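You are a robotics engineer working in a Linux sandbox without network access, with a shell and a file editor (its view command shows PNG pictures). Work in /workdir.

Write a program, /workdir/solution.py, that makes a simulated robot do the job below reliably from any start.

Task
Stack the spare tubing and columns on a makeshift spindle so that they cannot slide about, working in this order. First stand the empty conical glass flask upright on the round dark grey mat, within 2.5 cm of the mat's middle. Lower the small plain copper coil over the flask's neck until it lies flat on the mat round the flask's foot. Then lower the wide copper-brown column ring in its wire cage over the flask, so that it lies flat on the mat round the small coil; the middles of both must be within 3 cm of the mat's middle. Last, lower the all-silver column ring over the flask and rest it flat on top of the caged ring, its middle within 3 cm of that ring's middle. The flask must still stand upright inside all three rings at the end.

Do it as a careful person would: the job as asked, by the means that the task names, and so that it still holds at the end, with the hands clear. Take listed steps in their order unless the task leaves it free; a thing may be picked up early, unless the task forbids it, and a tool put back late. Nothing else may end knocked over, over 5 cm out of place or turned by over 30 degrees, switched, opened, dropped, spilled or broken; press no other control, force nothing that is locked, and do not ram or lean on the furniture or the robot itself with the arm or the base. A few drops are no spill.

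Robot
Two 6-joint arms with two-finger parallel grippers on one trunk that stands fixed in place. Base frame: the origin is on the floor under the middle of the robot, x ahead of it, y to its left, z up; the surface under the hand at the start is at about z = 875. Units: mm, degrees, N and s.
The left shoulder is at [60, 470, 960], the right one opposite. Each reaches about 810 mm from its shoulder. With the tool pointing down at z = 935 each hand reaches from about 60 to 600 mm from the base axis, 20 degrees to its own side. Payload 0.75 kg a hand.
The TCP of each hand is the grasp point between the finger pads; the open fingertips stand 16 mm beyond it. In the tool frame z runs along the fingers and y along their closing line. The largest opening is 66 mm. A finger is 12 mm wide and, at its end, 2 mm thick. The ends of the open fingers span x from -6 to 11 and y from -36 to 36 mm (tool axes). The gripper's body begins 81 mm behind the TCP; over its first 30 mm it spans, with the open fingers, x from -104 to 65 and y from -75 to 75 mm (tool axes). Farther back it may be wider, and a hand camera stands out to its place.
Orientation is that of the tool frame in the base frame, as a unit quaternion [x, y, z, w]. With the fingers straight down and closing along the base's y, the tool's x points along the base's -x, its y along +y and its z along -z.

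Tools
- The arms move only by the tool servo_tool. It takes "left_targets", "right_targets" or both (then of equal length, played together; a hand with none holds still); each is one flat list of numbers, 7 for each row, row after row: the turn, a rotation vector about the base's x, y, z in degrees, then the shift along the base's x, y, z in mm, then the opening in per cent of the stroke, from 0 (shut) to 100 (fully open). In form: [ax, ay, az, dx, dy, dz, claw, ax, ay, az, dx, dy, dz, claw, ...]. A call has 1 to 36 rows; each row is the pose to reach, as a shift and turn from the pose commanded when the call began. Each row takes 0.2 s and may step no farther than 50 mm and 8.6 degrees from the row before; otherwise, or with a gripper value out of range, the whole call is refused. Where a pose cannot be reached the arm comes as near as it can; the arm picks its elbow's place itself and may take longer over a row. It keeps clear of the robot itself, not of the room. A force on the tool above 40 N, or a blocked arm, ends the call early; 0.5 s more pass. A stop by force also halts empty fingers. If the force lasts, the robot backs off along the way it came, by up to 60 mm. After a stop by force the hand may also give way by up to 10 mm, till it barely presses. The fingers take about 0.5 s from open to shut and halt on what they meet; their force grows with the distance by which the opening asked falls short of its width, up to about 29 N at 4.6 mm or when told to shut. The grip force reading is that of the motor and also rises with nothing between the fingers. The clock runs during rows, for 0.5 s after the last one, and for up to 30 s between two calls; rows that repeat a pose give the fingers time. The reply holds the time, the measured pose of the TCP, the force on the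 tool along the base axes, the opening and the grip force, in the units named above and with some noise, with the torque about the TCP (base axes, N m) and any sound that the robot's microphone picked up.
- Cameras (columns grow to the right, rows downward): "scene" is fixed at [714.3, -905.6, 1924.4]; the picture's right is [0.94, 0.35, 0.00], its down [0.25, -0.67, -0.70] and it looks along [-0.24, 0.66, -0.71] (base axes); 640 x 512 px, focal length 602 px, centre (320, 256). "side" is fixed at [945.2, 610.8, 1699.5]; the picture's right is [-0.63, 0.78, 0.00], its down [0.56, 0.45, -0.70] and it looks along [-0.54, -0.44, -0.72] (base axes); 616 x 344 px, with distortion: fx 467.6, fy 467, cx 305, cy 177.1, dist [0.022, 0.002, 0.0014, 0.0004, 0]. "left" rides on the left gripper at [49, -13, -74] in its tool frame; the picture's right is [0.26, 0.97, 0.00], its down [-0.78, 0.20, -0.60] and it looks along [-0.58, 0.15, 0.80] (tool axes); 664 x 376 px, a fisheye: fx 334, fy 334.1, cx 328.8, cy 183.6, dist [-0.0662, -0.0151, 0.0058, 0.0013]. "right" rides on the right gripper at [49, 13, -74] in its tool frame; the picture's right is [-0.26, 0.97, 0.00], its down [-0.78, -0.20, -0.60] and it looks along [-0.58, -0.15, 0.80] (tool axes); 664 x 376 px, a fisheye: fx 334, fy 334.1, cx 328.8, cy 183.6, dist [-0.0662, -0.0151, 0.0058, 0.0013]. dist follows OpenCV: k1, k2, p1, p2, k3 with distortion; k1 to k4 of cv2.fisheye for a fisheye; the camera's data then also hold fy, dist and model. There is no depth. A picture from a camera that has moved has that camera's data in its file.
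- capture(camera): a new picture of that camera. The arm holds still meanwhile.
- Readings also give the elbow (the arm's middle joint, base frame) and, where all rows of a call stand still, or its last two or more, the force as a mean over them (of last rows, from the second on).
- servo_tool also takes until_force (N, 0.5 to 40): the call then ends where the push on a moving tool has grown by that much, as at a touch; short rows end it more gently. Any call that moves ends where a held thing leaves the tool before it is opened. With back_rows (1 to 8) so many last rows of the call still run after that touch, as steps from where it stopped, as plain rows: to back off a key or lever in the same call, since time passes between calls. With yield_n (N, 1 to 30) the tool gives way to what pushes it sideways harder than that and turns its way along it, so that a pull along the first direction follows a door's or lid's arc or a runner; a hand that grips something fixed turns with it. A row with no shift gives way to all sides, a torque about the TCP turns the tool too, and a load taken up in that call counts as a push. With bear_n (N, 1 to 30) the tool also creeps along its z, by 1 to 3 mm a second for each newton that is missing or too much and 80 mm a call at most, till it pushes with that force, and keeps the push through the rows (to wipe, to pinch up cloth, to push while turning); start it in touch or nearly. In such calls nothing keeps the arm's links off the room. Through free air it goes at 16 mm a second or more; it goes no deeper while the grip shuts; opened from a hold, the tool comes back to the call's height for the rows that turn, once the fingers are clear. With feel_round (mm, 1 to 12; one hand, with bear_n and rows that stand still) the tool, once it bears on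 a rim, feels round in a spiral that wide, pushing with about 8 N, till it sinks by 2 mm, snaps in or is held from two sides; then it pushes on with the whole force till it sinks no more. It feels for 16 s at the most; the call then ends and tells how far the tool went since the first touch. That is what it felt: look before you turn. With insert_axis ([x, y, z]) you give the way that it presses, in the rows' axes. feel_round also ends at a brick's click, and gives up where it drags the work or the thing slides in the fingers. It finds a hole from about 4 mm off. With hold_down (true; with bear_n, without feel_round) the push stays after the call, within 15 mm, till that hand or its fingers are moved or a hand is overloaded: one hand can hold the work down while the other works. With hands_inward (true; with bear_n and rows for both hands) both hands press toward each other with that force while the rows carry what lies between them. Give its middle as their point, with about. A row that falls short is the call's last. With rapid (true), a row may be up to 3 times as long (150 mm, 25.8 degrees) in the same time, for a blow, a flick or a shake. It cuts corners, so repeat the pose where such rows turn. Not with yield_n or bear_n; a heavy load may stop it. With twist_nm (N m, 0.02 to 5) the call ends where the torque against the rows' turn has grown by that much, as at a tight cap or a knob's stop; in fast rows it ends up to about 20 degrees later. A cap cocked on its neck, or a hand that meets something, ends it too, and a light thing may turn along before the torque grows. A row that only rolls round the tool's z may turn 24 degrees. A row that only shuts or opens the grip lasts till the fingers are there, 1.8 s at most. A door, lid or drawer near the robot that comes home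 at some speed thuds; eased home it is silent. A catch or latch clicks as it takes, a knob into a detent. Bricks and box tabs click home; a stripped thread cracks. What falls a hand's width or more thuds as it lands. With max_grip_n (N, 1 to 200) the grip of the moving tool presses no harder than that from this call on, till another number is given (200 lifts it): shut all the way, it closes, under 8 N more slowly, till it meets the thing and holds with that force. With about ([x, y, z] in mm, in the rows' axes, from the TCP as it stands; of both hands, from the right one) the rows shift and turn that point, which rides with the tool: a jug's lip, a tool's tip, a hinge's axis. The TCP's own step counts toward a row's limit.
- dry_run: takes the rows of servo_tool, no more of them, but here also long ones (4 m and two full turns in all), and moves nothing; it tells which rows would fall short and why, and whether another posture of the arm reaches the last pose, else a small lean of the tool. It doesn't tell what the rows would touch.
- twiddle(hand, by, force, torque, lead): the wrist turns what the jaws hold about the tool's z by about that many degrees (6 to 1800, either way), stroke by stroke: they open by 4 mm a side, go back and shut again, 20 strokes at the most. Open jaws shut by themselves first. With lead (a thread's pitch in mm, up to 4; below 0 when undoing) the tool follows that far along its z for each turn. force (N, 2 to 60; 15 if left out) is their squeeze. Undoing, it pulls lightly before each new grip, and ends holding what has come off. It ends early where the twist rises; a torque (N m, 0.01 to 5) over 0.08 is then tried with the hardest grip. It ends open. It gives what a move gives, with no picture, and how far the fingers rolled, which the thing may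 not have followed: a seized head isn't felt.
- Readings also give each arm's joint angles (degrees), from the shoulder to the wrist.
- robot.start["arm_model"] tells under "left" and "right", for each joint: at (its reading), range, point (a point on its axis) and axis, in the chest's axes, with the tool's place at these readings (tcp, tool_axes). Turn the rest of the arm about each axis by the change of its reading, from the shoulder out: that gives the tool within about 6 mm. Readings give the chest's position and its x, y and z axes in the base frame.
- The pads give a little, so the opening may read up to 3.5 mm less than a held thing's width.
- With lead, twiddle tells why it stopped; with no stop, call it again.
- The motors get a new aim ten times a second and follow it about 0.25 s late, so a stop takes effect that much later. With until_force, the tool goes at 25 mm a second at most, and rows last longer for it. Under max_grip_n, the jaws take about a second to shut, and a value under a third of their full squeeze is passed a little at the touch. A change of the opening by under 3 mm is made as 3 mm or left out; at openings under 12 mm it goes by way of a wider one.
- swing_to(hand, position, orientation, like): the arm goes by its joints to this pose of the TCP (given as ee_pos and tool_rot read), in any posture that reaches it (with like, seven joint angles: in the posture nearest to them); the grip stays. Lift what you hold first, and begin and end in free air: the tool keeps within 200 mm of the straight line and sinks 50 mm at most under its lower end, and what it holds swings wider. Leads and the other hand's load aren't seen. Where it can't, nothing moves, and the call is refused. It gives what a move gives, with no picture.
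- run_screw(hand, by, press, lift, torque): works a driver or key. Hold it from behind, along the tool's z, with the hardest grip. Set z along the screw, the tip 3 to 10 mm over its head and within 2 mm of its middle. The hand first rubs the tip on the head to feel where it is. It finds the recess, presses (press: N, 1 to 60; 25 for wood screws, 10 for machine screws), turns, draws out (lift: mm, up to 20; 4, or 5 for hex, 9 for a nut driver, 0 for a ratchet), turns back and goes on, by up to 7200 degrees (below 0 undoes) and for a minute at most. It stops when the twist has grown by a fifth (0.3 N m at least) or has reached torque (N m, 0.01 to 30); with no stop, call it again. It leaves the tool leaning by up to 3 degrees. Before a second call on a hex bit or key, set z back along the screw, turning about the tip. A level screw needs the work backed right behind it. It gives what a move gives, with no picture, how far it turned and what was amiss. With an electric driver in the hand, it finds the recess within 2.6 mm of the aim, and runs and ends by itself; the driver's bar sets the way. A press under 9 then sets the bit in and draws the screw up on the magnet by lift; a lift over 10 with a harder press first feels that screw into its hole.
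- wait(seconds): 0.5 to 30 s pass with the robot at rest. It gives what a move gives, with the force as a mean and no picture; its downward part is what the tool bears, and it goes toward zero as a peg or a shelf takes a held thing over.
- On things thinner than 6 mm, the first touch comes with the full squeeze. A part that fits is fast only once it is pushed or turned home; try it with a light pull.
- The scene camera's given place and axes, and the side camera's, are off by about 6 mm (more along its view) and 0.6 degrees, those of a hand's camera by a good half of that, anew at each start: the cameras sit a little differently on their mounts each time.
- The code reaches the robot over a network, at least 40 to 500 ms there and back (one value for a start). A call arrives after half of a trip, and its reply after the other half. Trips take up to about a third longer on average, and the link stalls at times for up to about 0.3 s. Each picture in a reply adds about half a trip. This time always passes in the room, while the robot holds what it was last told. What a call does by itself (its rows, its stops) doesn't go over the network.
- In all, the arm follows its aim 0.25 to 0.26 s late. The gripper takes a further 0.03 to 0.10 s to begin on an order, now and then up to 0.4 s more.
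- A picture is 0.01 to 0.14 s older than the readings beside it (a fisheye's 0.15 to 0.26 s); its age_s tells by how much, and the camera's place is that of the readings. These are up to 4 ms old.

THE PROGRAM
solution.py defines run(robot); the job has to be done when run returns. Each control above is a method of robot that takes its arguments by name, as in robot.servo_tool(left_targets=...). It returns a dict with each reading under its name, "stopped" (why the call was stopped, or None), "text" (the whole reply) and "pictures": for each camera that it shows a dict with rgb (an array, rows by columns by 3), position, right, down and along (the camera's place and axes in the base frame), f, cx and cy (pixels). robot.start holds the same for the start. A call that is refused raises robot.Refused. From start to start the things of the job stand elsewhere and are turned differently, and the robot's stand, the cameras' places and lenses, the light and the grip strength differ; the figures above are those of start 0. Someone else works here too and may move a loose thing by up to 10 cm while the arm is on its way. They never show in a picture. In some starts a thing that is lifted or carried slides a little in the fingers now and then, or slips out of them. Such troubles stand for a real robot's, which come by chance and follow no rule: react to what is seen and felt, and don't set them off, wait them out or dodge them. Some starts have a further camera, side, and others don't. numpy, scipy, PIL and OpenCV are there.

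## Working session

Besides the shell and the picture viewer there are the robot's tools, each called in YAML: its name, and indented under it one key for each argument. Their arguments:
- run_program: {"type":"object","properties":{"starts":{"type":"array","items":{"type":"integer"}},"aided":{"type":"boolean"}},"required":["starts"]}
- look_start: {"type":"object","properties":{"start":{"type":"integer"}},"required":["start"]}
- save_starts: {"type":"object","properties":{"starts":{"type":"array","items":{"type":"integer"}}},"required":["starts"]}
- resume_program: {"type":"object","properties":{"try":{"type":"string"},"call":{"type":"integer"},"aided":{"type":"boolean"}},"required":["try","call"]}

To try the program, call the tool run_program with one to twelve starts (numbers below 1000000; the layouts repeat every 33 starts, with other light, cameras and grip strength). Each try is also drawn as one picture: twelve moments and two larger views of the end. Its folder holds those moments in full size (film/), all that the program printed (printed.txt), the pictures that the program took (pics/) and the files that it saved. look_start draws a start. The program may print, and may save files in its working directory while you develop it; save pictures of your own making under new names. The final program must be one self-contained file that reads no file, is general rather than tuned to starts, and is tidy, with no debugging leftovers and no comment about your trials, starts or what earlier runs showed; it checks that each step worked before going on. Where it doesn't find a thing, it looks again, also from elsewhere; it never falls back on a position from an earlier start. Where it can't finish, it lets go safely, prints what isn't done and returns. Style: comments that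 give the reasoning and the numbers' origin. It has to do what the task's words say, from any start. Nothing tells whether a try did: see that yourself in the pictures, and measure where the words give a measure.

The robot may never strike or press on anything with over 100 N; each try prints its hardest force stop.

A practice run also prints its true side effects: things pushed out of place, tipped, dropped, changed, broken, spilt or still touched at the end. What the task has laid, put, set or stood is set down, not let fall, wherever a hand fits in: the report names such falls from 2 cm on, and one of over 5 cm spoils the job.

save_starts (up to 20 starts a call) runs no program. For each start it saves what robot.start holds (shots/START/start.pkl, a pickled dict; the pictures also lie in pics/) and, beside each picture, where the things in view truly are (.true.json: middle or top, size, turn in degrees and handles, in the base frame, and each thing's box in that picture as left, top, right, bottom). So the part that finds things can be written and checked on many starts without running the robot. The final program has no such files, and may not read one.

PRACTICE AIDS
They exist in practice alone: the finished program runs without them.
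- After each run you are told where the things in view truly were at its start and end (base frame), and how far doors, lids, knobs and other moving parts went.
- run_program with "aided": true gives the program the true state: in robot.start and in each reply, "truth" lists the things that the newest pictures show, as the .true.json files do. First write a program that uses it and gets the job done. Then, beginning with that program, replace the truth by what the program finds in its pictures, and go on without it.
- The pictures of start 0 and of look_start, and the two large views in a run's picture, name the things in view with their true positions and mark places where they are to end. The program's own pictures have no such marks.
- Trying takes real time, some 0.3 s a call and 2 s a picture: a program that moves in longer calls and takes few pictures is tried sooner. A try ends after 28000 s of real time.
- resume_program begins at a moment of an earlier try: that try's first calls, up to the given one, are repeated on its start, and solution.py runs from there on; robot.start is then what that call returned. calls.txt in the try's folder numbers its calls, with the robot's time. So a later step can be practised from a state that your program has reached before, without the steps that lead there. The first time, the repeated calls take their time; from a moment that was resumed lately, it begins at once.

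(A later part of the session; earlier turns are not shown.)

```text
truly, at the end (base frame, mm): conical flask middle [395.0, -27.0, 931.0], turned -44.0 degrees; mouse mat middle [397.0, -26.0, 876.0], turned -100.0 degrees; tubing coil middle [391.0, -24.0, 886.0], turned -79.0 degrees; capillary column middle [390.0, -24.0, 895.0], turned -69.0 degrees; packed column middle [390.0, -22.0, 929.0], turned -142.0 degrees; crimping ram middle [630.0, -360.0, 1028.0], slid to -0.0 (shut 0.0, open 45.0); centrifuge tube middle [594.0, 362.0, 938.0], turned -90.0 degrees; crimping press lever middle [633.0, -405.0, 1242.0], turned to -0.0 degrees (shut 0.0, open 65.0); vortex mixer speed dial middle [595.0, 558.0, 911.0], turned to 0.0 degrees (shut 0.0, open 240.0); sample reader scan key middle [593.0, -618.0, 898.0], slid to -0.0 (shut 0.0, open 2.0); marker pen middle [555.0, 660.0, 884.0], turned -86.0 degrees; centrifuge tube middle [646.0, 362.0, 938.0], turned -90.0 degrees; centrifuge tube middle [594.0, 258.0, 938.0], turned -90.0 degrees; bench cloth middle [377.0, -782.0, 876.0], its own corners [[266.0, -668.0, 876.0], [261.0, -885.0, 877.0], [481.0, -892.0, 876.0], [486.0, -674.0, 877.0]], 100% lying open; tube rack middle [620.0, 310.0, 905.0], turned -90.0 degrees; vortex mixer cup middle [700.0, 530.0, 973.0], slid to -0.0 (shut 0.0, open 3.0)
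truly, parts that move: crimping ram slides from 0 (shut) to 45 (open) mm: -0 at the start, -0 to -0 on the way, -0 at the end; crimping press lever turns from 0 (shut) to 65 (open) degrees: -0 at the start, -0 to -0 on the way, -0 at the end; vortex mixer speed dial turns from 0 (shut) to 240 (open) degrees: 0 at the start, 0 to 0 on the way, 0 at the end; sample prep upper drawer slides from 0 (shut) to 360 (open) mm: 0 at the start, 0 to 0 on the way, 0 at the end; vortex mixer cup slides from 0 (shut) to 3 (open) mm: -0 at the start, -0 to -0 on the way, -0 at the end; sample reader scan key slides from 0 (shut) to 2 (open) mm: -0 at the start, -0 to -0 on the way, -0 at the end; block heater power switch turns from 0 (shut) to 20 (open) degrees: -0 at the start, -0 to -0 on the way, -0 at the end; sample prep lower drawer slides from 0 (shut) to 360 (open) mm: 0 at the start, 0 to 0 on the way, 0 at the end
The stack stands.

start 119: the program ran to its end; ended at 181 s after 121 calls; force stops 0; side effects: none; picture: runs/027_start119/film.png
truly, at the start (base frame, mm): conical flask middle [505.0, 214.0, 928.0], turned -71.0 degrees; mouse mat middle [377.0, 0.0, 876.0], turned -87.0 degrees; tubing coil middle [354.0, 215.0, 883.0], turned 1.0 degrees; capillary column middle [331.0, 407.0, 892.0], turned -173.0 degrees; packed column middle [403.0, -230.0, 892.0], turned 96.0 degrees; crimp cap middle [580.0, -80.0, 958.0], turned -90.0 degrees; crimp cap middle [580.0, -120.0, 958.0], turned -90.0 degrees; autosampler vial middle [568.0, 25.0, 896.0], turned -90.0 degrees; headspace vial middle [580.0, -80.0, 918.0], turned -90.0 degrees; crimp cap middle [580.0, -160.0, 958.0], turned -90.0 degrees; headspace vial middle [580.0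, -120.0, 918.0], turned -90.0 degrees; autosampler vial middle [568.0, 91.0, 896.0], turned -90.0 degrees; headspace vial middle [580.0, -160.0, 918.0], turned -90.0 degrees; centrifuge tube middle [594.0, 258.0, 938.0], turned -90.0 degrees; autosampler vial middle [568.0, 135.0, 896.0], turned -90.0 degrees; centrifuge tube middle [594.0, 362.0, 938.0], turned -90.0 degrees
truly, at the end (base frame, mm): conical flask middle [376.0, -6.0, 931.0], turned -110.0 degrees; mouse mat middle [377.0, 0.0, 876.0], turned -87.0 degrees; tubing coil middle [376.0, -5.0, 886.0], turned -49.0 degrees; capillary column middle [374.0, -4.0, 895.0], turned 63.0 degrees; packed column middle [379.0, -2.0, 929.0], turned 138.0 degrees; crimping ram middle [630.0, -360.0, 1028.0], slid to -0.0 (shut 0.0, open 45.0); centrifuge tube middle [594.0, 362.0, 938.0], turned -90.0 degrees; crimping press lever middle [633.0, -405.0, 1242.0], turned to -0.0 degrees (shut 0.0, open 65.0); vortex mixer speed dial middle [595.0, 558.0, 911.0], turned to 0.0 degrees (shut 0.0, open 240.0); sample reader scan key middle [593.0, -618.0, 898.0], slid to -0.0 (shut 0.0, open 2.0); marker pen middle [555.0, 660.0, 884.0], turned -86.0 degrees; centrifuge tube middle [646.0, 362.0, 938.0], turned -90.0 degrees; centrifuge tube middle [594.0, 258.0, 938.0], turned -90.0 degrees; bench cloth middle [377.0, -782.0, 876.0], its own corners [[266.0, -668.0, 876.0], [261.0, -885.0, 877.0], [481.0, -892.0, 876.0], [486.0, -674.0, 877.0]], 100% lying open; tube rack middle [620.0, 310.0, 905.0], turned -90.0 degrees; block heater power switch middle [574.0, 720.0, 919.0], turned to -0.0 degrees (shut 0.0, open 20.0)
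truly, parts that move: crimping press lever turns from 0 (shut) to 65 (open) degrees: -0 at the start, -0 to -0 on the way, -0 at the end; vortex mixer speed dial turns from 0 (shut) to 240 (open) degrees: 0 at the start, 0 to 0 on the way, 0 at the end; sample prep upper drawer slides from 0 (shut) to 360 (open) mm: 0 at the start, 0 to 0 on the way, 0 at the end; vortex mixer cup slides from 0 (shut) to 3 (open) mm: -0 at the start, -0 to -0 on the way, -0 at the end; crimping ram slides from 0 (shut) to 45 (open) mm: -0 at the start, -0 to -0 on the way, -0 at the end; sample reader scan key slides from 0 (shut) to 2 (open) mm: -0 at the start, -0 to -0 on the way, -0 at the end; sample prep lower drawer slides from 0 (shut) to 360 (open) mm: 0 at the start, 0 to 0 on the way, 0 at the end; vial upper drawer slides from 0 (shut) to 360 (open) mm: 0 at the start, 0 to 0 on the way, 0 at the end
The stack stands.

start 120: the program ran to its end; ended at 182 s after 116 calls; force stops 0; side effects: none; picture: runs/027_start120/film.png
truly, at the start (base frame, mm): conical flask middle [490.0, 167.0, 928.0], turned 4.0 degrees; mouse mat middle [405.0, -74.0, 876.0], turned -94.0 degrees; tubing coil middle [336.0, 117.0, 883.0], turned -134.0 degrees; capillary column middle [436.0, 326.0, 892.0], turned 80.0 degrees; packed column middle [346.0, -412.0, 892.0], turned -109.0 degrees; block heater heat dial middle [564.0, 718.0, 917.0], turned to 0.0 degrees (shut 0.0, open 270.0); block heater power switch middle [574.0, 670.0, 919.0], turned to -0.0 degrees (shut 0.0, open 20.0); crimp cap middle [580.0, -130.0, 958.0], turned -90.0 degrees; crimp cap middle [580.0, -170.0, 958.0], turned -90.0 degrees; marker pen middle [555.0, 610.0, 884.0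], turned -86.0 degrees; headspace vial middle [580.0, -130.0, 918.0], turned -90.0 degrees; crimp cap middle [580.0, -210.0, 958.0], turned -90.0 degrees; autosampler vial middle [568.0, -25.0, 896.0], turned -90.0 degrees; headspace vial middle [580.0, -170.0, 918.0], turned -90.0 degrees; headspace vial middle [580.0, -210.0, 918.0], turned -90.0 degrees; autosampler vial middle [568.0, 41.0, 896.0], turned -90.0 degrees
truly, at the end (base frame, mm): conical flask middle [403.0, -73.0, 931.0], turned -36.0 degrees; mouse mat middle [404.0, -72.0, 876.0], turned -94.0 degrees; tubing coil middle [398.0, -73.0, 886.0], turned -139.0 degrees; capillary column middle [399.0, -70.0, 895.0], turned 2.0 degrees; packed column middle [402.0, -69.0, 929.0], turned -11.0 degrees; crimping ram middle [630.0, -410.0, 1028.0], slid to -0.0 (shut 0.0, open 45.0); crimping press lever middle [633.0, -455.0, 1242.0], turned to -0.0 degrees (shut 0.0, open 65.0); vortex mixer speed dial middle [595.0, 508.0, 911.0], turned to 0.0 degrees (shut 0.0, open 240.0); marker pen middle [555.0, 610.0, 884.0], turned -86.0 degrees; centrifuge tube middle [594.0, 312.0, 938.0], turned -90.0 degrees; block heater power switch middle [574.0, 670.0, 919.0], turned to -0.0 degrees (shut 0.0, open 20.0); sample reader scan key middle [593.0, -668.0, 898.0], slid to -0.0 (shut 0.0, open 2.0); crimp cap middle [580.0, -210.0, 958.0], turned -90.0 degrees; block heater heat dial middle [564.0, 718.0, 917.0], turned to 0.0 degrees (shut 0.0, open 270.0); centrifuge tube middle [646.0, 312.0, 938.0], turned -90.0 degrees; vortex mixer cup middle [700.0, 480.0, 973.0], slid to -0.0 (shut 0.0, open 3.0)
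truly, parts that move: block heater heat dial turns from 0 (shut) to 270 (open) degrees: 0 at the start, 0 to 0 on the way, 0 at the end; block heater power switch turns from 0 (shut) to 20 (open) degrees: -0 at the start, -0 to -0 on the way, -0 at the end; crimping ram slides from 0 (shut) to 45 (open) mm: -0 at the start, -0 to -0 on the way, -0 at the end; crimping press lever turns from 0 (shut) to 65 (open) degrees: -0 at the start, -0 to -0 on the way, -0 at the end; vortex mixer speed dial turns from 0 (shut) to 240 (open) degrees: 0 at the start, 0 to 0 on the way, 0 at the end; vial upper drawer slides from 0 (shut) to 360 (open) mm: 0 at the start, 0 to 0 on the way, 0 at the end; sample prep upper drawer slides from 0 (shut) to 360 (open) mm: 0 at the start, 0 to 0 on the way, 0 at the end; vortex mixer cup slides from 0 (shut) to 3 (open) mm: -0 at the start, -0 to -0 on the way, -0 at the end
The stack stands.

start 121: the program ran to its end; ended at 206 s after 130 calls; force stops 0; side effects: none; picture: runs/027_start121/film.png
truly, at the start (base frame, mm): conical flask middle [497.0, 39.0, 928.0], turned -44.0 degrees; mouse mat middle [409.0, -112.0, 876.0], turned -91.0 degrees; tubing coil middle [345.0, 78.0, 883.0], turned -30.0 degrees; capillary column middle [362.0, 351.0, 892.0], turned -91.0 degrees; packed column middle [419.0, -478.0, 892.0], turned -58.0 degrees; crimp cap middle [580.0, -180.0, 958.0], turned -90.0 degrees; autosampler vial middle [568.0, -75.0, 896.0], turned -90.0 degrees; crimp cap middle [580.0, -220.0, 958.0], turned -90.0 degrees; autosampler vial middle [568.0, -9.0, 896.0], turned -90.0 degrees; headspace vial middle [580.0, -180.0, 918.0], turned -90.0 degrees; centrifuge tube middle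 [594.0, 158.0, 938.0], turned -90.0 degrees; autosampler vial middle [568.0, 35.0, 896.0], turned -90.0 degrees; headspace vial middle [580.0, -220.0, 918.0], turned -90.0 degrees; crimp cap middle [580.0, -260.0, 958.0], turned -90.0 degrees; vial rack middle [590.0, -20.0, 885.0], turned -90.0 degrees; headspace vial middle [580.0, -260.0, 918.0], turned -90.0 degrees
truly, at the end (base frame, mm): conical flask middle [406.0, -105.0, 931.0], turned -48.0 degrees; mouse mat middle [409.0, -112.0, 876.0], turned -91.0 degrees; tubing coil middle [402.0, -111.0, 886.0], turned -16.0 degrees; capillary column middle [404.0, -103.0, 895.0], turned 162.0 degrees; packed column middle [404.0, -102.0, 929.0], turned 59.0 degrees; crimping ram middle [630.0, -460.0, 1028.0], slid to -0.0 (shut 0.0, open 45.0); marker pen middle [555.0, 560.0, 884.0], turned -86.0 degrees; vortex mixer speed dial middle [595.0, 458.0, 911.0], turned to 0.0 degrees (shut 0.0, open 240.0); crimping press lever middle [633.0, -505.0, 1242.0], turned to -0.0 degrees (shut 0.0, open 65.0); block heater power switch middle [574.0, 620.0, 919.0], turned to -0.0 degrees (shut 0.0, open 20.0); crimp cap middle [580.0, -260.0, 958.0], turned -90.0 degrees; block heater heat dial middle [564.0, 668.0, 917.0], turned to 0.0 degrees (shut 0.0, open 270.0); headspace vial middle [580.0, -260.0, 918.0], turned -90.0 degrees; centrifuge tube middle [594.0, 262.0, 938.0], turned -90.0 degrees; crimp cap middle [580.0, -220.0, 958.0], turned -90.0 degrees; sample prep upper drawer middle [440.0, 410.0, 734.0], slid to 0.0 (shut 0.0, open 360.0)
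truly, parts that move: crimping ram slides from 0 (shut) to 45 (open) mm: -0 at the start, -0 to -0 on the way, -0 at the end; crimping press lever turns from 0 (shut) to 65 (open) degrees: -0 at the start, -0 to -0 on the way, -0 at the end; vortex mixer speed dial turns from 0 (shut) to 240 (open) degrees: 0 at the start, 0 to 0 on the way, 0 at the end; sample prep upper drawer slides from 0 (shut) to 360 (open) mm: 0 at the start, 0 to 0 on the way, 0 at the end; vial upper drawer slides from 0 (shut) to 360 (open) mm: 0 at the start, 0 to 0 on the way, 0 at the end; vortex mixer cup slides from 0 (shut) to 3 (open) mm: -0 at the start, -0 to -0 on the way, -0 at the end; block heater power switch turns from 0 (shut) to 20 (open) degrees: -0 at the start, -0 to -0 on the way, -0 at the end; block heater heat dial turns from 0 (shut) to 270 (open) degrees: 0 at the start, 0 to 0 on the way, 0 at the end
The stack stands.

start 122: the program ran to its end; ended at 188 s after 117 calls; force stops 0; side effects: none; picture: runs/027_start122/film.png
truly, at the start (base frame, mm): conical flask middle [455.0, 191.0, 928.0], turned -96.0 degrees; mouse mat middle [429.0, -57.0, 876.0], turned -4.0 degrees; tubing coil middle [350.0, 150.0, 883.0], turned -90.0 degrees; capillary column middle [447.0, 332.0, 892.0], turned 85.0 degrees; packed column middle [367.0, -364.0, 892.0], turned -168.0 degrees; crimp cap middle [580.0, -130.0, 958.0], turned -90.0 degrees; crimp cap middle [580.0, -170.0, 958.0], turned -90.0 degrees; autosampler vial middle [568.0, -25.0, 896.0], turned -90.0 degrees; centrifuge tube middle [594.0, 208.0, 938.0], turned -90.0 degrees; headspace vial middle [580.0, -130.0, 918.0], turned -90.0 degrees; crimp cap middle [580.0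, -210.0, 958.0], turned -90.0 degrees; headspace vial middle [580.0, -170.0, 918.0], turned -90.0 degrees; autosampler vial middle [568.0, 41.0, 896.0], turned -90.0 degrees; autosampler vial middle [568.0, 85.0, 896.0], turned -90.0 degrees; centrifuge tube middle [594.0, 312.0, 938.0], turned -90.0 degrees; headspace vial middle [580.0, -210.0, 918.0], turned -90.0 degrees
truly, at the end (base frame, mm): conical flask middle [431.0, -56.0, 931.0], turned -155.0 degrees; mouse mat middle [429.0, -57.0, 876.0], turned -4.0 degrees; tubing coil middle [430.0, -52.0, 886.0], turned -134.0 degrees; capillary column middle [429.0, -51.0, 895.0], turned 5.0 degrees; packed column middle [428.0, -51.0, 929.0], turned -81.0 degrees; crimping ram middle [630.0, -410.0, 1028.0], slid to -0.0 (shut 0.0, open 45.0); crimping press lever middle [633.0, -455.0, 1242.0], turned to -0.0 degrees (shut 0.0, open 65.0); vortex mixer speed dial middle [595.0, 508.0, 911.0], turned to 0.0 degrees (shut 0.0, open 240.0); marker pen middle [555.0, 610.0, 884.0], turned -86.0 degrees; centrifuge tube middle [594.0, 312.0, 938.0], turned -90.0 degrees; block heater power switch middle [574.0, 670.0, 919.0], turned to -0.0 degrees (shut 0.0, open 20.0); sample reader scan key middle [593.0, -668.0, 898.0], slid to -0.0 (shut 0.0, open 2.0); crimp cap middle [580.0, -210.0, 958.0], turned -90.0 degrees; block heater heat dial middle [564.0, 718.0, 917.0], turned to 0.0 degrees (shut 0.0, open 270.0); centrifuge tube middle [646.0, 312.0, 938.0], turned -90.0 degrees; vortex mixer cup middle [700.0, 480.0, 973.0], slid to -0.0 (shut 0.0, open 3.0)
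truly, parts that move: crimping ram slides from 0 (shut) to 45 (open) mm: -0 at the start, -0 to -0 on the way, -0 at the end; crimping press lever turns from 0 (shut) to 65 (open) degrees: -0 at the start, -0 to -0 on the way, -0 at the end; sample reader scan key slides from 0 (shut) to 2 (open) mm: -0 at the start, -0 to -0 on the way, -0 at the end; vortex mixer speed dial turns from 0 (shut) to 240 (open) degrees: 0 at the start, 0 to 0 on the way, 0 at the end; block heater power switch turns from 0 (shut) to 20 (open) degrees: -0 at the start, -0 to -0 on the way, -0 at the end; sample prep upper drawer slides from 0 (shut) to 360 (open) mm: 0 at the start, 0 to 0 on the way, 0 at the end; block heater heat dial turns from 0 (shut) to 270 (open) degrees: 0 at the start, 0 to 0 on the way, 0 at the end; vortex mixer cup slides from 0 (shut) to 3 (open) mm: -0 at the start, -0 to -0 on the way, -0 at the end
The stack stands.

start 123: the program ran to its end; ended at 289 s after 186 calls; force stops 0; side effects: none; picture: runs/027_start123/film.png
truly, at the start (base frame, mm): conical flask middle [463.0, 147.0, 928.0], turned -84.0 degrees; mouse mat middle [411.0, -183.0, 876.0], turned -86.0 degrees; tubing coil middle [318.0, 94.0, 883.0], turned 34.0 degrees; capillary column middle [398.0, 372.0, 892.0], turned 78.0 degrees; packed column middle [391.0, -415.0, 892.0], turned -169.0 degrees; centrifuge tube middle [594.0, 262.0, 938.0], turned -90.0 degrees; centrifuge tube middle [594.0, 158.0, 938.0], turned -90.0 degrees; tube rack middle [620.0, 210.0, 905.0], turned -90.0 degrees; centrifuge tube middle [646.0, 262.0, 938.0], turned -90.0 degrees; centrifuge tube middle [646.0, 158.0, 938.0], turned -90.0 degrees; autosampler vial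 middle [568.0, 35.0, 896.0], turned -90.0 degrees; crimp cap middle [580.0, -180.0, 958.0], turned -90.0 degrees; crimp cap middle [580.0, -220.0, 958.0], turned -90.0 degrees; autosampler vial middle [568.0, -75.0, 896.0], turned -90.0 degrees; autosampler vial middle [568.0, -9.0, 896.0], turned -90.0 degrees; headspace vial middle [580.0, -180.0, 918.0], turned -90.0 degrees
truly, at the end (base frame, mm): conical flask middle [411.0, -176.0, 931.0], turned -141.0 degrees; mouse mat middle [411.0, -183.0, 876.0], turned -86.0 degrees; tubing coil middle [412.0, -187.0, 886.0], turned 36.0 degrees; capillary column middle [412.0, -181.0, 895.0], turned -42.0 degrees; packed column middle [415.0, -182.0, 929.0], turned -127.0 degrees; crimping ram middle [630.0, -460.0, 1028.0], slid to -0.0 (shut 0.0, open 45.0); marker pen middle [555.0, 560.0, 884.0], turned -86.0 degrees; vortex mixer speed dial middle [595.0, 458.0, 911.0], turned to 0.0 degrees (shut 0.0, open 240.0); crimping press lever middle [633.0, -505.0, 1242.0], turned to -0.0 degrees (shut 0.0, open 65.0); block heater power switch middle [574.0, 620.0, 919.0], turned to -0.0 degrees (shut 0.0, open 20.0); crimp cap middle [580.0, -260.0, 958.0], turned -90.0 degrees; block heater heat dial middle [564.0, 668.0, 917.0], turned to 0.0 degrees (shut 0.0, open 270.0); headspace vial middle [580.0, -260.0, 918.0], turned -90.0 degrees; centrifuge tube middle [594.0, 262.0, 938.0], turned -90.0 degrees; crimp cap middle [580.0, -220.0, 958.0], turned -90.0 degrees; vial upper drawer middle [440.0, -365.0, 734.0], slid to 0.0 (shut 0.0, open 360.0)
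truly, parts that move: crimping ram slides from 0 (shut) to 45 (open) mm: -0 at the start, -0 to -0 on the way, -0 at the end; crimping press lever turns from 0 (shut) to 65 (open) degrees: -0 at the start, -0 to -0 on the way, -0 at the end; vortex mixer speed dial turns from 0 (shut) to 240 (open) degrees: 0 at the start, 0 to 0 on the way, 0 at the end; block heater heat dial turns from 0 (shut) to 270 (open) degrees: 0 at the start, 0 to 0 on the way, 0 at the end; sample prep upper drawer slides from 0 (shut) to 360 (open) mm: 0 at the start, 0 to 0 on the way, 0 at the end; vial upper drawer slides from 0 (shut) to 360 (open) mm: 0 at the start, 0 to 0 on the way, 0 at the end; vortex mixer cup slides from 0 (shut) to 3 (open) mm: -0 at the start, -0 to -0 on the way, -0 at the end; block heater power switch turns from 0 (shut) to 20 (open) degrees: -0 at the start, -0 to -0 on the way, -0 at the end
The stack stands.
```

```bash
cd /workdir && python dev/rs.py 027 | cut -c1-330
```

```text
== 027_start112 ['#135', '211s']
   ** moved coil [337.0, 176.0, 883.0] -> [327.0, 176.0, 883.0] tilt 0 at call 49
   !! stack/travel the right arm was stopped: stopped in row 6 (right hand): the held thing left the tool; the commanded pose is now the measured one
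   ** moved silver [390.0, -363.0, 892.0] -> [391.0, -356.0, 896.0] tilt 3 at call 117
   end: flask 1 coil 3 cage 4 silver 8 z [931, 886, 895, 929] tilt [0, 0, 0, 0]
   low: 107:ep/find_fallen:cage 0.13/0.18; 107:ep/find_fallen:silver 0.22/0.16; 107:ep/find_fallen:silver 0.02/0.96; 107:ep/find_fallen:silver 0.08/0.73; 107:ep/find_fallen:silver 0.08/0.68; 107:ep/find_fallen:silver 0.02/1.00; 107:ep/find_fallen:silver 0.08/0.73; 107:ep/find_fallen:silver 0.08/0.69; 134:ct/first_fault:silver 0.
== 027_start113 ['#135', '262s']
   ** moved coil [313.0, 126.0, 883.0] -> [313.0, 171.0, 883.0] tilt 0 at call 38
   ** moved coil [313.0, 171.0, 883.0] -> [313.0, 179.0, 883.0] tilt 0 at call 39
   !! stack/travel the left arm was stopped: stopped in row 10 (left hand): the held thing left the tool; the commanded pose is now the measured one
   end: flask 2 coil 2 cage 6 silver 3 z [931, 886, 895, 929] tilt [0, 0, 0, 0]
   low: 83:ep/find_fallen:cage 0.05/0.76; 83:ep/find_fallen:cage 0.02/1.00; 83:ep/find_fallen:cage 0.16/0.64; 83:ep/find_fallen:cage 0.21/0.64; 83:ep/find_fallen:cage 0.03/1.00; 98:ack/check_hold:cage 0.12/0.46; 134:ct/first_fault:cage 0.29/0.94; 134:ct/first_fault:silver 0.26/0.81; 134:ct/first_fault:mat 0.17/0.33
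== 027_start114 ['#208', '322s']
   !! stack/travel the right arm was stopped: stopped in row 2 (right hand): the held thing left the tool; the commanded pose is now the measured one
   ** moved coil [369.0, 38.0, 883.0] -> [368.0, 30.0, 883.0] tilt 0 at call 96
   !! stack/travel the right arm was stopped: stopped in row 8 (right hand): the held thing left the tool; the commanded pose is now the measured one
   ** moved flask [390.0, -150.0, 931.0] -> [388.0, -159.0, 931.0] tilt 0 at call 117
   ** moved mat [390.0, -149.0, 876.0] -> [388.0, -159.0, 876.0] tilt 0 at call 117
   ** moved coil [373.0, -30.0, 885.0] -> [364.0, -32.0, 885.0] tilt 2 at call 117
   end: flask 1 coil 4 cage 4 silver 4 z [931, 886, 895, 929] tilt [0, 0, 0, 0]
   low: 17:vel/check_hold:flask 0.18/0.49; 104:ep/find_fallen:coil 0.09/1.00; 104:ep/find_fallen:coil 0.12/1.00; 104:ep/find_fallen:coil 0.09/1.00; 104:ep/find_fallen:coil 0.24/1.00; 207:ct/first_fault:silver 0.19/0.76; 207:ct/first_fault:mat 0.16/0.43
== 027_start115 ['#110', '166s']
   end: flask 3 coil 5 cage 7 silver 4 z [931, 886, 895, 929] tilt [0, 0, 0, 0]
   low: 109:ct/first_fault:cage 0.28/0.95; 109:ct/first_fault:silver 0.26/0.88; 109:ct/first_fault:mat 0.13/0.43
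== 027_start116 ['#115', '178s']
   ** moved coil [297.0, 190.0, 883.0] -> [291.0, 190.0, 884.0] tilt 1 at call 48
   ** moved cage [336.0, 455.0, 892.0] -> [338.0, 442.0, 892.0] tilt 0 at call 71
   end: flask 1 coil 3 cage 8 silver 4 z [931, 886, 895, 929] tilt [0, 0, 0, 0]
   low: 17:vel/check_hold:flask 0.19/0.59; 76:ack/check_hold:cage 0.28/0.51; 114:ct/first_fault:cage 0.29/0.93; 114:ct/first_fault:silver 0.27/0.83; 114:ct/first_fault:mat 0.11/0.32
== 027_start117 ['#120', '182s']
   end: flask 1 coil 5 cage 6 silver 2 z [931, 886, 895, 929] tilt [0, 0, 0, 0]
   low: 93:ct/first_fault:mat 0.26/0.74; 119:ct/first_fault:cage 0.28/0.94; 119:ct/first_fault:silver 0.29/0.86; 119:ct/first_fault:mat 0.13/0.46
== 027_start118 ['#133', '194s']
   ** moved coil [323.0, 276.0, 883.0] -> [349.0, 305.0, 883.0] tilt 0 at call 43
   ** moved coil [349.0, 305.0, 883.0] -> [374.0, 333.0, 883.0] tilt 0 at call 44
   ** moved coil [374.0, 333.0, 883.0] -> [363.0, 319.0, 884.0] tilt 1 at call 58
   ** moved cage [386.0, 518.0, 892.0] -> [386.0, 508.0, 894.0] tilt 1 at call 84
   ** moved silver [328.0, -376.0, 892.0] -> [328.0, -369.0, 897.0] tilt 4 at call 113
   end: flask 2 coil 6 cage 7 silver 2 z [931, 886, 895, 929] tilt [0, 0, 0, 0]
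   low: 45:tch/pick/sight:coil 0.08/0.63; 45:tch/pick/sight:coil 0.08/0.52; 45:tch/pick/sight:coil 0.06/0.65; 107:tch/pick/sight:silver 0.04/0.80; 107:tch/pick/sight:silver 0.04/0.55; 132:ct/first_fault:silver 0.23/0.84; 132:ct/first_fault:mat 0.19/0.43
== 027_start119 ['#121', '181s']
   end: flask 6 coil 5 cage 5 silver 5 z [931, 886, 895, 929] tilt [0, 0, 0, 0]
   low: 120:ct/first_fault:silver 0.29/0.82; 120:ct/first_fault:mat 0.12/0.33
== 027_start120 ['#116', '182s']
   ** moved coil [336.0, 117.0, 883.0] -> [335.0, 111.0, 883.0] tilt 0 at call 49
   end: flask 1 coil 6 cage 5 silver 3 z [931, 886, 895, 929] tilt [0, 0, 0, 0]
   low: 115:ct/first_fault:silver 0.21/0.83; 115:ct/first_fault:mat 0.12/0.30
== 027_start121 ['#130', '206s']
   ** moved coil [345.0, 78.0, 883.0] -> [333.0, 73.0, 883.0] tilt 1 at call 56
   ** moved flask [407.0, -111.0, 931.0] -> [406.0, -105.0, 931.0] tilt 0 at call 70
   ** moved silver [419.0, -478.0, 892.0] -> [419.0, -470.0, 893.0] tilt 1 at call 112
   end: flask 8 coil 7 cage 10 silver 1 z [931, 886, 895, 929] tilt [0, 0, 0, 0]
   low: 129:ct/first_fault:silver 0.21/0.78; 129:ct/first_fault:mat 0.12/0.38
== 027_start122 ['#117', '188s']
   ** moved coil [350.0, 150.0, 883.0] -> [342.0, 155.0, 883.0] tilt 1 at call 46
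   end: flask 2 coil 5 cage 6 silver 1 z [931, 886, 895, 929] tilt [0, 0, 0, 0]
   low: 101:ack/check_hold:silver 0.13/0.46; 101:ack/check_hold:silver 0.28/0.50; 104:ack/check_hold:silver 0.29/0.48; 116:ct/first_fault:cage 0.28/0.92; 116:ct/first_fault:silver 0.25/0.82; 116:ct/first_fault:mat 0.10/0.42
== 027_start123 ['#186', '289s']
   ** moved flask [396.0, -5.0, 928.0] -> [430.0, 75.0, 928.0] tilt 0 at call 37
   ** moved coil [318.0, 94.0, 883.0] -> [309.0, 91.0, 884.0] tilt 1 at call 95
   ** moved flask [412.0, -184.0, 931.0] -> [411.0, -176.0, 931.0] tilt 0 at call 111
   end: flask 7 coil 4 cage 2 silver 3 z [931, 886, 895, 929] tilt [0, 0, 0, 0]
   low: 38:tch/pick/sight:flask 0.21/0.94; 38:tch/pick/sight:flask 0.20/0.96; 147:ack/check_hold:cage 0.29/0.53; 147:ack/check_hold:cage 0.29/0.53; 150:ack/check_hold:cage 0.28/0.53; 150:ack/check_hold:cage 0.28/0.53; 160:ct/first_fault:mat 0.21/0.72; 170:ick/check_hold:silver 0.23/0.53; 172:ack/check_hold:silver 0.18/0.53; 172:
```

run_program:
  starts: [124,125,126,127,128,129,130,131,132,133,134,135]
  aided: true

```text
start 124: the program ran to its end; ended at 243 s after 127 calls; force stops 0; side effects: none; picture: runs/028_start124/film.png
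truly, at the start (base frame, mm): conical flask middle [490.0, 160.0, 928.0], turned -90.0 degrees; mouse mat middle [390.0, 0.0, 876.0], turned -90.0 degrees; tubing coil middle [385.0, 173.0, 883.0], turned 90.0 degrees; capillary column middle [450.0, 463.0, 892.0], turned -89.0 degrees; packed column middle [392.0, -295.0, 892.0], turned 70.0 degrees; centrifuge tube middle [594.0, 258.0, 938.0], turned -90.0 degrees; autosampler vial middle [568.0, 135.0, 896.0], turned -90.0 degrees; centrifuge tube middle [594.0, 362.0, 938.0], turned -90.0 degrees; crimp cap middle [580.0, -80.0, 958.0], turned -90.0 degrees; crimp cap middle [580.0, -120.0, 958.0], turned -90.0 degrees; autosampler vial middle [568.0, 91.0, 896.0], turned -90.0 degrees; headspace vial middle [580.0, -80.0, 918.0], turned -90.0 degrees; centrifuge tube middle [646.0, 258.0, 938.0], turned -90.0 degrees; autosampler vial middle [568.0, 25.0, 896.0], turned -90.0 degrees; crimp cap middle [580.0, -160.0, 958.0], turned -90.0 degrees; tube rack middle [620.0, 310.0, 905.0], turned -90.0 degrees
truly, at the end (base frame, mm): conical flask middle [395.0, 1.0, 931.0], turned -120.0 degrees; mouse mat middle [390.0, 0.0, 876.0], turned -90.0 degrees; tubing coil middle [393.0, 6.0, 886.0], turned 62.0 degrees; capillary column middle [393.0, 8.0, 895.0], turned 160.0 degrees; packed column middle [395.0, 10.0, 929.0], turned 165.0 degrees; crimping ram middle [630.0, -360.0, 1028.0], slid to -0.0 (shut 0.0, open 45.0); centrifuge tube middle [594.0, 362.0, 938.0], turned -90.0 degrees; crimping press lever middle [633.0, -405.0, 1242.0], turned to -0.0 degrees (shut 0.0, open 65.0); vortex mixer speed dial middle [595.0, 558.0, 911.0], turned to 0.0 degrees (shut 0.0, open 240.0); marker pen middle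 [555.0, 660.0, 884.0], turned -86.0 degrees; sample reader scan key middle [593.0, -618.0, 898.0], slid to -0.0 (shut 0.0, open 2.0); centrifuge tube middle [646.0, 362.0, 938.0], turned -90.0 degrees; centrifuge tube middle [594.0, 258.0, 938.0], turned -90.0 degrees; bench cloth middle [377.0, -782.0, 876.0], its own corners [[266.0, -668.0, 876.0], [261.0, -885.0, 877.0], [481.0, -892.0, 876.0], [486.0, -674.0, 877.0]], 100% lying open; tube rack middle [620.0, 310.0, 905.0], turned -90.0 degrees; vortex mixer cup middle [700.0, 530.0, 973.0], slid to -0.0 (shut 0.0, open 3.0)
truly, parts that move: crimping ram slides from 0 (shut) to 45 (open) mm: -0 at the start, -0 to -0 on the way, -0 at the end; crimping press lever turns from 0 (shut) to 65 (open) degrees: -0 at the start, -0 to -0 on the way, -0 at the end; vortex mixer speed dial turns from 0 (shut) to 240 (open) degrees: 0 at the start, 0 to 0 on the way, 0 at the end; sample reader scan key slides from 0 (shut) to 2 (open) mm: -0 at the start, -0 to -0 on the way, -0 at the end; sample prep upper drawer slides from 0 (shut) to 360 (open) mm: 0 at the start, 0 to 0 on the way, 0 at the end; vortex mixer cup slides from 0 (shut) to 3 (open) mm: -0 at the start, -0 to -0 on the way, -0 at the end; block heater power switch turns from 0 (shut) to 20 (open) degrees: -0 at the start, -0 to -0 on the way, -0 at the end; sample prep lower drawer slides from 0 (shut) to 360 (open) mm: 0 at the start, 0 to 0 on the way, 0 at the end
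The stack stands.

start 125: the program ran to its end; ended at 176 s after 119 calls; force stops 0; side effects: none; picture: runs/028_start125/film.png
truly, at the start (base frame, mm): conical flask middle [540.0, 160.0, 928.0], turned -90.0 degrees; mouse mat middle [459.0, -19.0, 876.0], turned 80.0 degrees; tubing coil middle [427.0, 208.0, 883.0], turned -86.0 degrees; capillary column middle [427.0, 429.0, 892.0], turned -44.0 degrees; packed column middle [495.0, -243.0, 892.0], turned 81.0 degrees; centrifuge tube middle [644.0, 258.0, 938.0], turned -90.0 degrees; crimp cap middle [630.0, -80.0, 958.0], turned -90.0 degrees; crimp cap middle [630.0, -120.0, 958.0], turned -90.0 degrees; centrifuge tube middle [644.0, 362.0, 938.0], turned -90.0 degrees; autosampler vial middle [618.0, 25.0, 896.0], turned -90.0 degrees; headspace vial middle [630.0, -80.0, 918.0], turned -90.0 degrees; crimp cap middle [630.0, -160.0, 958.0], turned -90.0 degrees; headspace vial middle [630.0, -120.0, 918.0], turned -90.0 degrees; autosampler vial middle [618.0, 135.0, 896.0], turned -90.0 degrees; autosampler vial middle [618.0, 91.0, 896.0], turned -90.0 degrees; headspace vial middle [630.0, -160.0, 918.0], turned -90.0 degrees
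truly, at the end (base frame, mm): conical flask middle [464.0, -15.0, 931.0], turned -105.0 degrees; mouse mat middle [458.0, -19.0, 876.0], turned 80.0 degrees; tubing coil middle [461.0, -12.0, 886.0], turned -90.0 degrees; capillary column middle [458.0, -11.0, 895.0], turned -151.0 degrees; packed column middle [460.0, -8.0, 929.0], turned 148.0 degrees; crimping ram middle [680.0, -360.0, 1028.0], slid to -0.0 (shut 0.0, open 45.0); centrifuge tube middle [644.0, 362.0, 938.0], turned -90.0 degrees; crimping press lever middle [683.0, -405.0, 1242.0], turned to -0.0 degrees (shut 0.0, open 65.0); vortex mixer speed dial middle [645.0, 558.0, 911.0], turned to 0.0 degrees (shut 0.0, open 240.0); bench cloth middle [427.0, -782.0, 876.0], its own corners [[316.0, -668.0, 876.0], [311.0, -885.0, 877.0], [531.0, -892.0, 876.0], [536.0, -674.0, 877.0]], 100% lying open; marker pen middle [605.0, 660.0, 884.0], turned -86.0 degrees; sample reader scan key middle [643.0, -618.0, 898.0], slid to -0.0 (shut 0.0, open 2.0); centrifuge tube middle [644.0, 258.0, 938.0], turned -90.0 degrees; centrifuge tube middle [696.0, 362.0, 938.0], turned -90.0 degrees; block heater power switch middle [624.0, 720.0, 919.0], turned to -0.0 degrees (shut 0.0, open 20.0); tube rack middle [670.0, 310.0, 905.0], turned -90.0 degrees
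truly, parts that move: crimping ram slides from 0 (shut) to 45 (open) mm: -0 at the start, -0 to -0 on the way, -0 at the end; crimping press lever turns from 0 (shut) to 65 (open) degrees: -0 at the start, -0 to -0 on the way, -0 at the end; vortex mixer speed dial turns from 0 (shut) to 240 (open) degrees: 0 at the start, 0 to 0 on the way, 0 at the end; sample prep upper drawer slides from 0 (shut) to 360 (open) mm: 0 at the start, 0 to 0 on the way, 0 at the end; block heater power switch turns from 0 (shut) to 20 (open) degrees: -0 at the start, -0 to -0 on the way, -0 at the end; sample prep lower drawer slides from 0 (shut) to 360 (open) mm: 0 at the start, 0 to 0 on the way, 0 at the end; sample reader scan key slides from 0 (shut) to 2 (open) mm: -0 at the start, -0 to -0 on the way, -0 at the end; vial upper drawer slides from 0 (shut) to 360 (open) mm: 0 at the start, 0 to 0 on the way, 0 at the end
The stack stands.

start 126: the program ran to its end; ended at 298 s after 178 calls; force stops 0; side effects: none; picture: runs/028_start126/film.png
truly, at the start (base frame, mm): conical flask middle [470.0, 139.0, 928.0], turned -109.0 degrees; mouse mat middle [375.0, -143.0, 876.0], turned 151.0 degrees; tubing coil middle [322.0, 195.0, 883.0], turned -173.0 degrees; capillary column middle [377.0, 393.0, 892.0], turned -167.0 degrees; packed column middle [412.0, -462.0, 892.0], turned -24.0 degrees; centrifuge tube middle [594.0, 262.0, 938.0], turned -90.0 degrees; centrifuge tube middle [594.0, 158.0, 938.0], turned -90.0 degrees; centrifuge tube middle [646.0, 262.0, 938.0], turned -90.0 degrees; tube rack middle [620.0, 210.0, 905.0], turned -90.0 degrees; centrifuge tube middle [646.0, 158.0, 938.0], turned -90.0 degrees; vortex mixer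 speed dial middle [595.0, 458.0, 911.0], turned to 0.0 degrees (shut 0.0, open 240.0); crimp cap middle [580.0, -180.0, 958.0], turned -90.0 degrees; autosampler vial middle [568.0, -75.0, 896.0], turned -90.0 degrees; autosampler vial middle [568.0, 35.0, 896.0], turned -90.0 degrees; autosampler vial middle [568.0, -9.0, 896.0], turned -90.0 degrees; vortex mixer cup middle [700.0, 430.0, 973.0], slid to -0.0 (shut 0.0, open 3.0)
truly, at the end (base frame, mm): conical flask middle [374.0, -142.0, 931.0], turned -154.0 degrees; mouse mat middle [375.0, -143.0, 876.0], turned 151.0 degrees; tubing coil middle [372.0, -149.0, 886.0], turned -158.0 degrees; capillary column middle [370.0, -144.0, 895.0], turned 79.0 degrees; packed column middle [374.0, -144.0, 929.0], turned 17.0 degrees; crimping ram middle [630.0, -460.0, 1028.0], slid to -0.0 (shut 0.0, open 45.0); crimping press lever middle [633.0, -505.0, 1242.0], turned to -0.0 degrees (shut 0.0, open 65.0); marker pen middle [555.0, 560.0, 884.0], turned -86.0 degrees; vortex mixer speed dial middle [595.0, 458.0, 911.0], turned to 0.0 degrees (shut 0.0, open 240.0); block heater power switch middle [574.0, 620.0, 919.0], turned to -0.0 degrees (shut 0.0, open 20.0); crimp cap middle [580.0, -260.0, 958.0], turned -90.0 degrees; block heater heat dial middle [564.0, 668.0, 917.0], turned to 0.0 degrees (shut 0.0, open 270.0); headspace vial middle [580.0, -260.0, 918.0], turned -90.0 degrees; crimp cap middle [580.0, -220.0, 958.0], turned -90.0 degrees; centrifuge tube middle [594.0, 262.0, 938.0], turned -90.0 degrees; vial upper drawer middle [440.0, -365.0, 734.0], slid to 0.0 (shut 0.0, open 360.0)
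truly, parts that move: vortex mixer speed dial turns from 0 (shut) to 240 (open) degrees: 0 at the start, 0 to 0 on the way, 0 at the end; vortex mixer cup slides from 0 (shut) to 3 (open) mm: -0 at the start, -0 to -0 on the way, -0 at the end; crimping ram slides from 0 (shut) to 45 (open) mm: -0 at the start, -0 to -0 on the way, -0 at the end; crimping press lever turns from 0 (shut) to 65 (open) degrees: -0 at the start, -0 to -0 on the way, -0 at the end; sample prep upper drawer slides from 0 (shut) to 360 (open) mm: 0 at the start, 0 to 0 on the way, 0 at the end; block heater heat dial turns from 0 (shut) to 270 (open) degrees: 0 at the start, 0 to 0 on the way, 0 at the end; vial upper drawer slides from 0 (shut) to 360 (open) mm: 0 at the start, 0 to 0 on the way, 0 at the end; block heater power switch turns from 0 (shut) to 20 (open) degrees: -0 at the start, -0 to -0 on the way, -0 at the end
Setback: the right arm was stopped: stopped in row 6 (right hand): the held thing left the tool; the commanded pose is now the measured one
The stack stands.

start 127: the program ran to its end; ended at 208 s after 125 calls; force stops 0; side effects: none; picture: runs/028_start127/film.png
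truly, at the start (base frame, mm): conical flask middle [455.0, 144.0, 928.0], turned -87.0 degrees; mouse mat middle [390.0, 0.0, 876.0], turned -90.0 degrees; tubing coil middle [309.0, 171.0, 883.0], turned 107.0 degrees; capillary column middle [382.0, 383.0, 892.0], turned -174.0 degrees; packed column middle [387.0, -342.0, 892.0], turned 102.0 degrees; crimp cap middle [580.0, -80.0, 958.0], turned -90.0 degrees; crimp cap middle [580.0, -120.0, 958.0], turned -90.0 degrees; headspace vial middle [580.0, -80.0, 918.0], turned -90.0 degrees; autosampler vial middle [568.0, 25.0, 896.0], turned -90.0 degrees; crimp cap middle [580.0, -160.0, 958.0], turned -90.0 degrees; headspace vial middle [580.0, -120.0, 918.0], turned -90.0 degrees; headspace vial middle [580.0, -160.0, 918.0], turned -90.0 degrees; autosampler vial middle [568.0, 91.0, 896.0], turned -90.0 degrees; autosampler vial middle [612.0, 25.0, 896.0], turned -90.0 degrees; autosampler vial middle [568.0, 135.0, 896.0], turned -90.0 degrees; centrifuge tube middle [594.0, 258.0, 938.0], turned -90.0 degrees
truly, at the end (base frame, mm): conical flask middle [390.0, -1.0, 931.0], turned -108.0 degrees; mouse mat middle [390.0, 0.0, 876.0], turned -90.0 degrees; tubing coil middle [391.0, 2.0, 886.0], turned 54.0 degrees; capillary column middle [388.0, 3.0, 895.0], turned 99.0 degrees; packed column middle [391.0, 3.0, 929.0], turned -174.0 degrees; crimping ram middle [630.0, -360.0, 1028.0], slid to -0.0 (shut 0.0, open 45.0); centrifuge tube middle [594.0, 362.0, 938.0], turned -90.0 degrees; crimping press lever middle [633.0, -405.0, 1242.0], turned to -0.0 degrees (shut 0.0, open 65.0); vortex mixer speed dial middle [595.0, 558.0, 911.0], turned to 0.0 degrees (shut 0.0, open 240.0); sample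 reader scan key middle [593.0, -618.0, 898.0], slid to -0.0 (shut 0.0, open 2.0); marker pen middle [555.0, 660.0, 884.0], turned -86.0 degrees; centrifuge tube middle [646.0, 362.0, 938.0], turned -90.0 degrees; centrifuge tube middle [594.0, 258.0, 938.0], turned -90.0 degrees; bench cloth middle [377.0, -782.0, 876.0], its own corners [[266.0, -668.0, 876.0], [261.0, -885.0, 877.0], [481.0, -892.0, 876.0], [486.0, -674.0, 877.0]], 100% lying open; sample prep upper drawer middle [440.0, 510.0, 734.0], slid to 0.0 (shut 0.0, open 360.0); tube rack middle [620.0, 310.0, 905.0], turned -90.0 degrees
truly, parts that move: crimping ram slides from 0 (shut) to 45 (open) mm: -0 at the start, -0 to -0 on the way, -0 at the end; crimping press lever turns from 0 (shut) to 65 (open) degrees: -0 at the start, -0 to -0 on the way, -0 at the end; vortex mixer speed dial turns from 0 (shut) to 240 (open) degrees: 0 at the start, 0 to 0 on the way, 0 at the end; sample prep upper drawer slides from 0 (shut) to 360 (open) mm: 0 at the start, 0 to 0 on the way, 0 at the end; vortex mixer cup slides from 0 (shut) to 3 (open) mm: -0 at the start, -0 to -0 on the way, -0 at the end; sample reader scan key slides from 0 (shut) to 2 (open) mm: -0 at the start, -0 to -0 on the way, -0 at the end; sample prep lower drawer slides from 0 (shut) to 360 (open) mm: 0 at the start, 0 to 0 on the way, 0 at the end; vial upper drawer slides from 0 (shut) to 360 (open) mm: 0 at the start, 0 to 0 on the way, 0 at the end
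The stack stands.

start 128: the program ran to its end; ended at 246 s after 169 calls; force stops 0; side effects: none; picture: runs/028_start128/film.png
truly, at the start (base frame, mm): conical flask middle [555.0, 81.0, 928.0], turned -104.0 degrees; mouse mat middle [443.0, -152.0, 876.0], turned -175.0 degrees; tubing coil middle [380.0, 88.0, 883.0], turned -34.0 degrees; capillary column middle [432.0, 277.0, 892.0], turned -167.0 degrees; packed column middle [401.0, -380.0, 892.0], turned -178.0 degrees; crimp cap middle [630.0, -180.0, 958.0], turned -90.0 degrees; autosampler vial middle [618.0, -75.0, 896.0], turned -90.0 degrees; crimp cap middle [630.0, -220.0, 958.0], turned -90.0 degrees; autosampler vial middle [618.0, -9.0, 896.0], turned -90.0 degrees; headspace vial middle [630.0, -180.0, 918.0], turned -90.0 degrees; autosampler vial middle [618.0, 35.0, 896.0], turned -90.0 degrees; headspace vial middle [630.0, -220.0, 918.0], turned -90.0 degrees; crimp cap middle [630.0, -260.0, 958.0], turned -90.0 degrees; centrifuge tube middle [644.0, 158.0, 938.0], turned -90.0 degrees; vial rack middle [640.0, -20.0, 885.0], turned -90.0 degrees; headspace vial middle [630.0, -260.0, 918.0], turned -90.0 degrees
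truly, at the end (base frame, mm): conical flask middle [445.0, -153.0, 931.0], turned -125.0 degrees; mouse mat middle [443.0, -152.0, 876.0], turned -175.0 degrees; tubing coil middle [437.0, -150.0, 886.0], turned -69.0 degrees; capillary column middle [436.0, -149.0, 895.0], turned 128.0 degrees; packed column middle [436.0, -145.0, 929.0], turned -135.0 degrees; crimping ram middle [680.0, -460.0, 1028.0], slid to -0.0 (shut 0.0, open 45.0); marker pen middle [605.0, 560.0, 884.0], turned -86.0 degrees; vortex mixer speed dial middle [645.0, 458.0, 911.0], turned to 0.0 degrees (shut 0.0, open 240.0); crimping press lever middle [683.0, -505.0, 1242.0], turned to -0.0 degrees (shut 0.0, open 65.0); block heater power switch middle [624.0, 620.0, 919.0], turned to -0.0 degrees (shut 0.0, open 20.0); crimp cap middle [630.0, -260.0, 958.0], turned -90.0 degrees; block heater heat dial middle [614.0, 668.0, 917.0], turned to 0.0 degrees (shut 0.0, open 270.0); sample prep upper drawer middle [490.0, 410.0, 734.0], slid to 0.0 (shut 0.0, open 360.0); centrifuge tube middle [644.0, 262.0, 938.0], turned -90.0 degrees; headspace vial middle [630.0, -260.0, 918.0], turned -90.0 degrees; vial upper drawer middle [490.0, -365.0, 734.0], slid to 0.0 (shut 0.0, open 360.0)
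truly, parts that move: crimping ram slides from 0 (shut) to 45 (open) mm: -0 at the start, -0 to -0 on the way, -0 at the end; crimping press lever turns from 0 (shut) to 65 (open) degrees: -0 at the start, -0 to -0 on the way, -0 at the end; vial upper drawer slides from 0 (shut) to 360 (open) mm: 0 at the start, 0 to 0 on the way, 0 at the end; vortex mixer speed dial turns from 0 (shut) to 240 (open) degrees: 0 at the start, 0 to 0 on the way, 0 at the end; block heater power switch turns from 0 (shut) to 20 (open) degrees: -0 at the start, -0 to -0 on the way, -0 at the end; block heater heat dial turns from 0 (shut) to 270 (open) degrees: 0 at the start, 0 to 0 on the way, 0 at the end; sample prep upper drawer slides from 0 (shut) to 360 (open) mm: 0 at the start, 0 to 0 on the way, 0 at the end; vial lower drawer slides from 0 (shut) to 360 (open) mm: 0 at the start, 0 to 0 on the way, 0 at the end
The stack stands.

start 129: the program ran to its end; ended at 262 s after 170 calls; force stops 0; side effects: none; picture: runs/028_start129/film.png
truly, at the start (base frame, mm): conical flask middle [474.0, 158.0, 928.0], turned 16.0 degrees; mouse mat middle [328.0, -8.0, 876.0], turned 1.0 degrees; tubing coil middle [337.0, 185.0, 883.0], turned 173.0 degrees; capillary column middle [434.0, 448.0, 892.0], turned 24.0 degrees; packed column middle [407.0, -254.0, 892.0], turned -145.0 degrees; crimping ram middle [630.0, -360.0, 1028.0], slid to -0.0 (shut 0.0, open 45.0); sample reader scan key middle [593.0, -618.0, 898.0], slid to -0.0 (shut 0.0, open 2.0); crimping press lever middle [633.0, -405.0, 1242.0], turned to -0.0 degrees (shut 0.0, open 65.0); centrifuge tube middle [594.0, 258.0, 938.0], turned -90.0 degrees; sample reader middle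 [665.0, -580.0, 950.0], turned -90.0 degrees; centrifuge tube middle [594.0, 362.0, 938.0], turned -90.0 degrees; bench cloth middle [377.0, -782.0, 876.0], its own corners [[266.0, -668.0, 876.0], [261.0, -885.0, 877.0], [481.0, -892.0, 876.0], [486.0, -674.0, 877.0]], 100% lying open; used vial pot middle [550.0, -770.0, 930.0], turned -90.0 degrees; autosampler vial middle [568.0, 135.0, 896.0], turned -90.0 degrees; centrifuge tube middle [646.0, 258.0, 938.0], turned -90.0 degrees; autosampler vial middle [568.0, 91.0, 896.0], turned -90.0 degrees
truly, at the end (base frame, mm): conical flask middle [335.0, -6.0, 931.0], turned -10.0 degrees; mouse mat middle [330.0, -7.0, 876.0], turned 2.0 degrees; tubing coil middle [331.0, -2.0, 886.0], turned 142.0 degrees; capillary column middle [330.0, 3.0, 895.0], turned -70.0 degrees; packed column middle [328.0, 5.0, 929.0], turned -84.0 degrees; crimping ram middle [630.0, -360.0, 1028.0], slid to -0.0 (shut 0.0, open 45.0); centrifuge tube middle [594.0, 362.0, 938.0], turned -90.0 degrees; crimping press lever middle [633.0, -405.0, 1242.0], turned to -0.0 degrees (shut 0.0, open 65.0); vortex mixer speed dial middle [595.0, 558.0, 911.0], turned to 0.0 degrees (shut 0.0, open 240.0); sample reader scan key middle [593.0, -618.0, 898.0], slid to -0.0 (shut 0.0, open 2.0); marker pen middle [555.0, 660.0, 884.0], turned -86.0 degrees; centrifuge tube middle [646.0, 362.0, 938.0], turned -90.0 degrees; bench cloth middle [377.0, -782.0, 876.0], its own corners [[266.0, -668.0, 876.0], [261.0, -885.0, 877.0], [481.0, -892.0, 876.0], [486.0, -674.0, 877.0]], 100% lying open; centrifuge tube middle [594.0, 258.0, 938.0], turned -90.0 degrees; sample prep upper drawer middle [440.0, 510.0, 734.0], slid to 0.0 (shut 0.0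, open 360.0); tube rack middle [620.0, 310.0, 905.0], turned -90.0 degrees
truly, parts that move: crimping ram slides from 0 (shut) to 45 (open) mm: -0 at the start, -0 to -0 on the way, -0 at the end; sample reader scan key slides from 0 (shut) to 2 (open) mm: -0 at the start, -0 to -0 on the way, -0 at the end; crimping press lever turns from 0 (shut) to 65 (open) degrees: -0 at the start, -0 to -0 on the way, -0 at the end; vortex mixer speed dial turns from 0 (shut) to 240 (open) degrees: 0 at the start, 0 to 0 on the way, 0 at the end; sample prep upper drawer slides from 0 (shut) to 360 (open) mm: 0 at the start, 0 to 0 on the way, 0 at the end; vortex mixer cup slides from 0 (shut) to 3 (open) mm: -0 at the start, -0 to -0 on the way, -0 at the end; block heater power switch turns from 0 (shut) to 20 (open) degrees: -0 at the start, -0 to -0 on the way, -0 at the end; sample prep lower drawer slides from 0 (shut) to 360 (open) mm: 0 at the start, 0 to 0 on the way, 0 at the end
Setback: the caged ring is not seen round the flask
Setback: the caged ring is not seen round the flask
Setback: the silver ring meets something 8 mm above its place
Setback: the silver ring meets something 9 mm above its place
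Setback: the silver ring meets something 11 mm above its place
The stack stands.

start 130: the program ran to its end; ended at 235 s after 142 calls; force stops 0; side effects: none; picture: runs/028_start130/film.png
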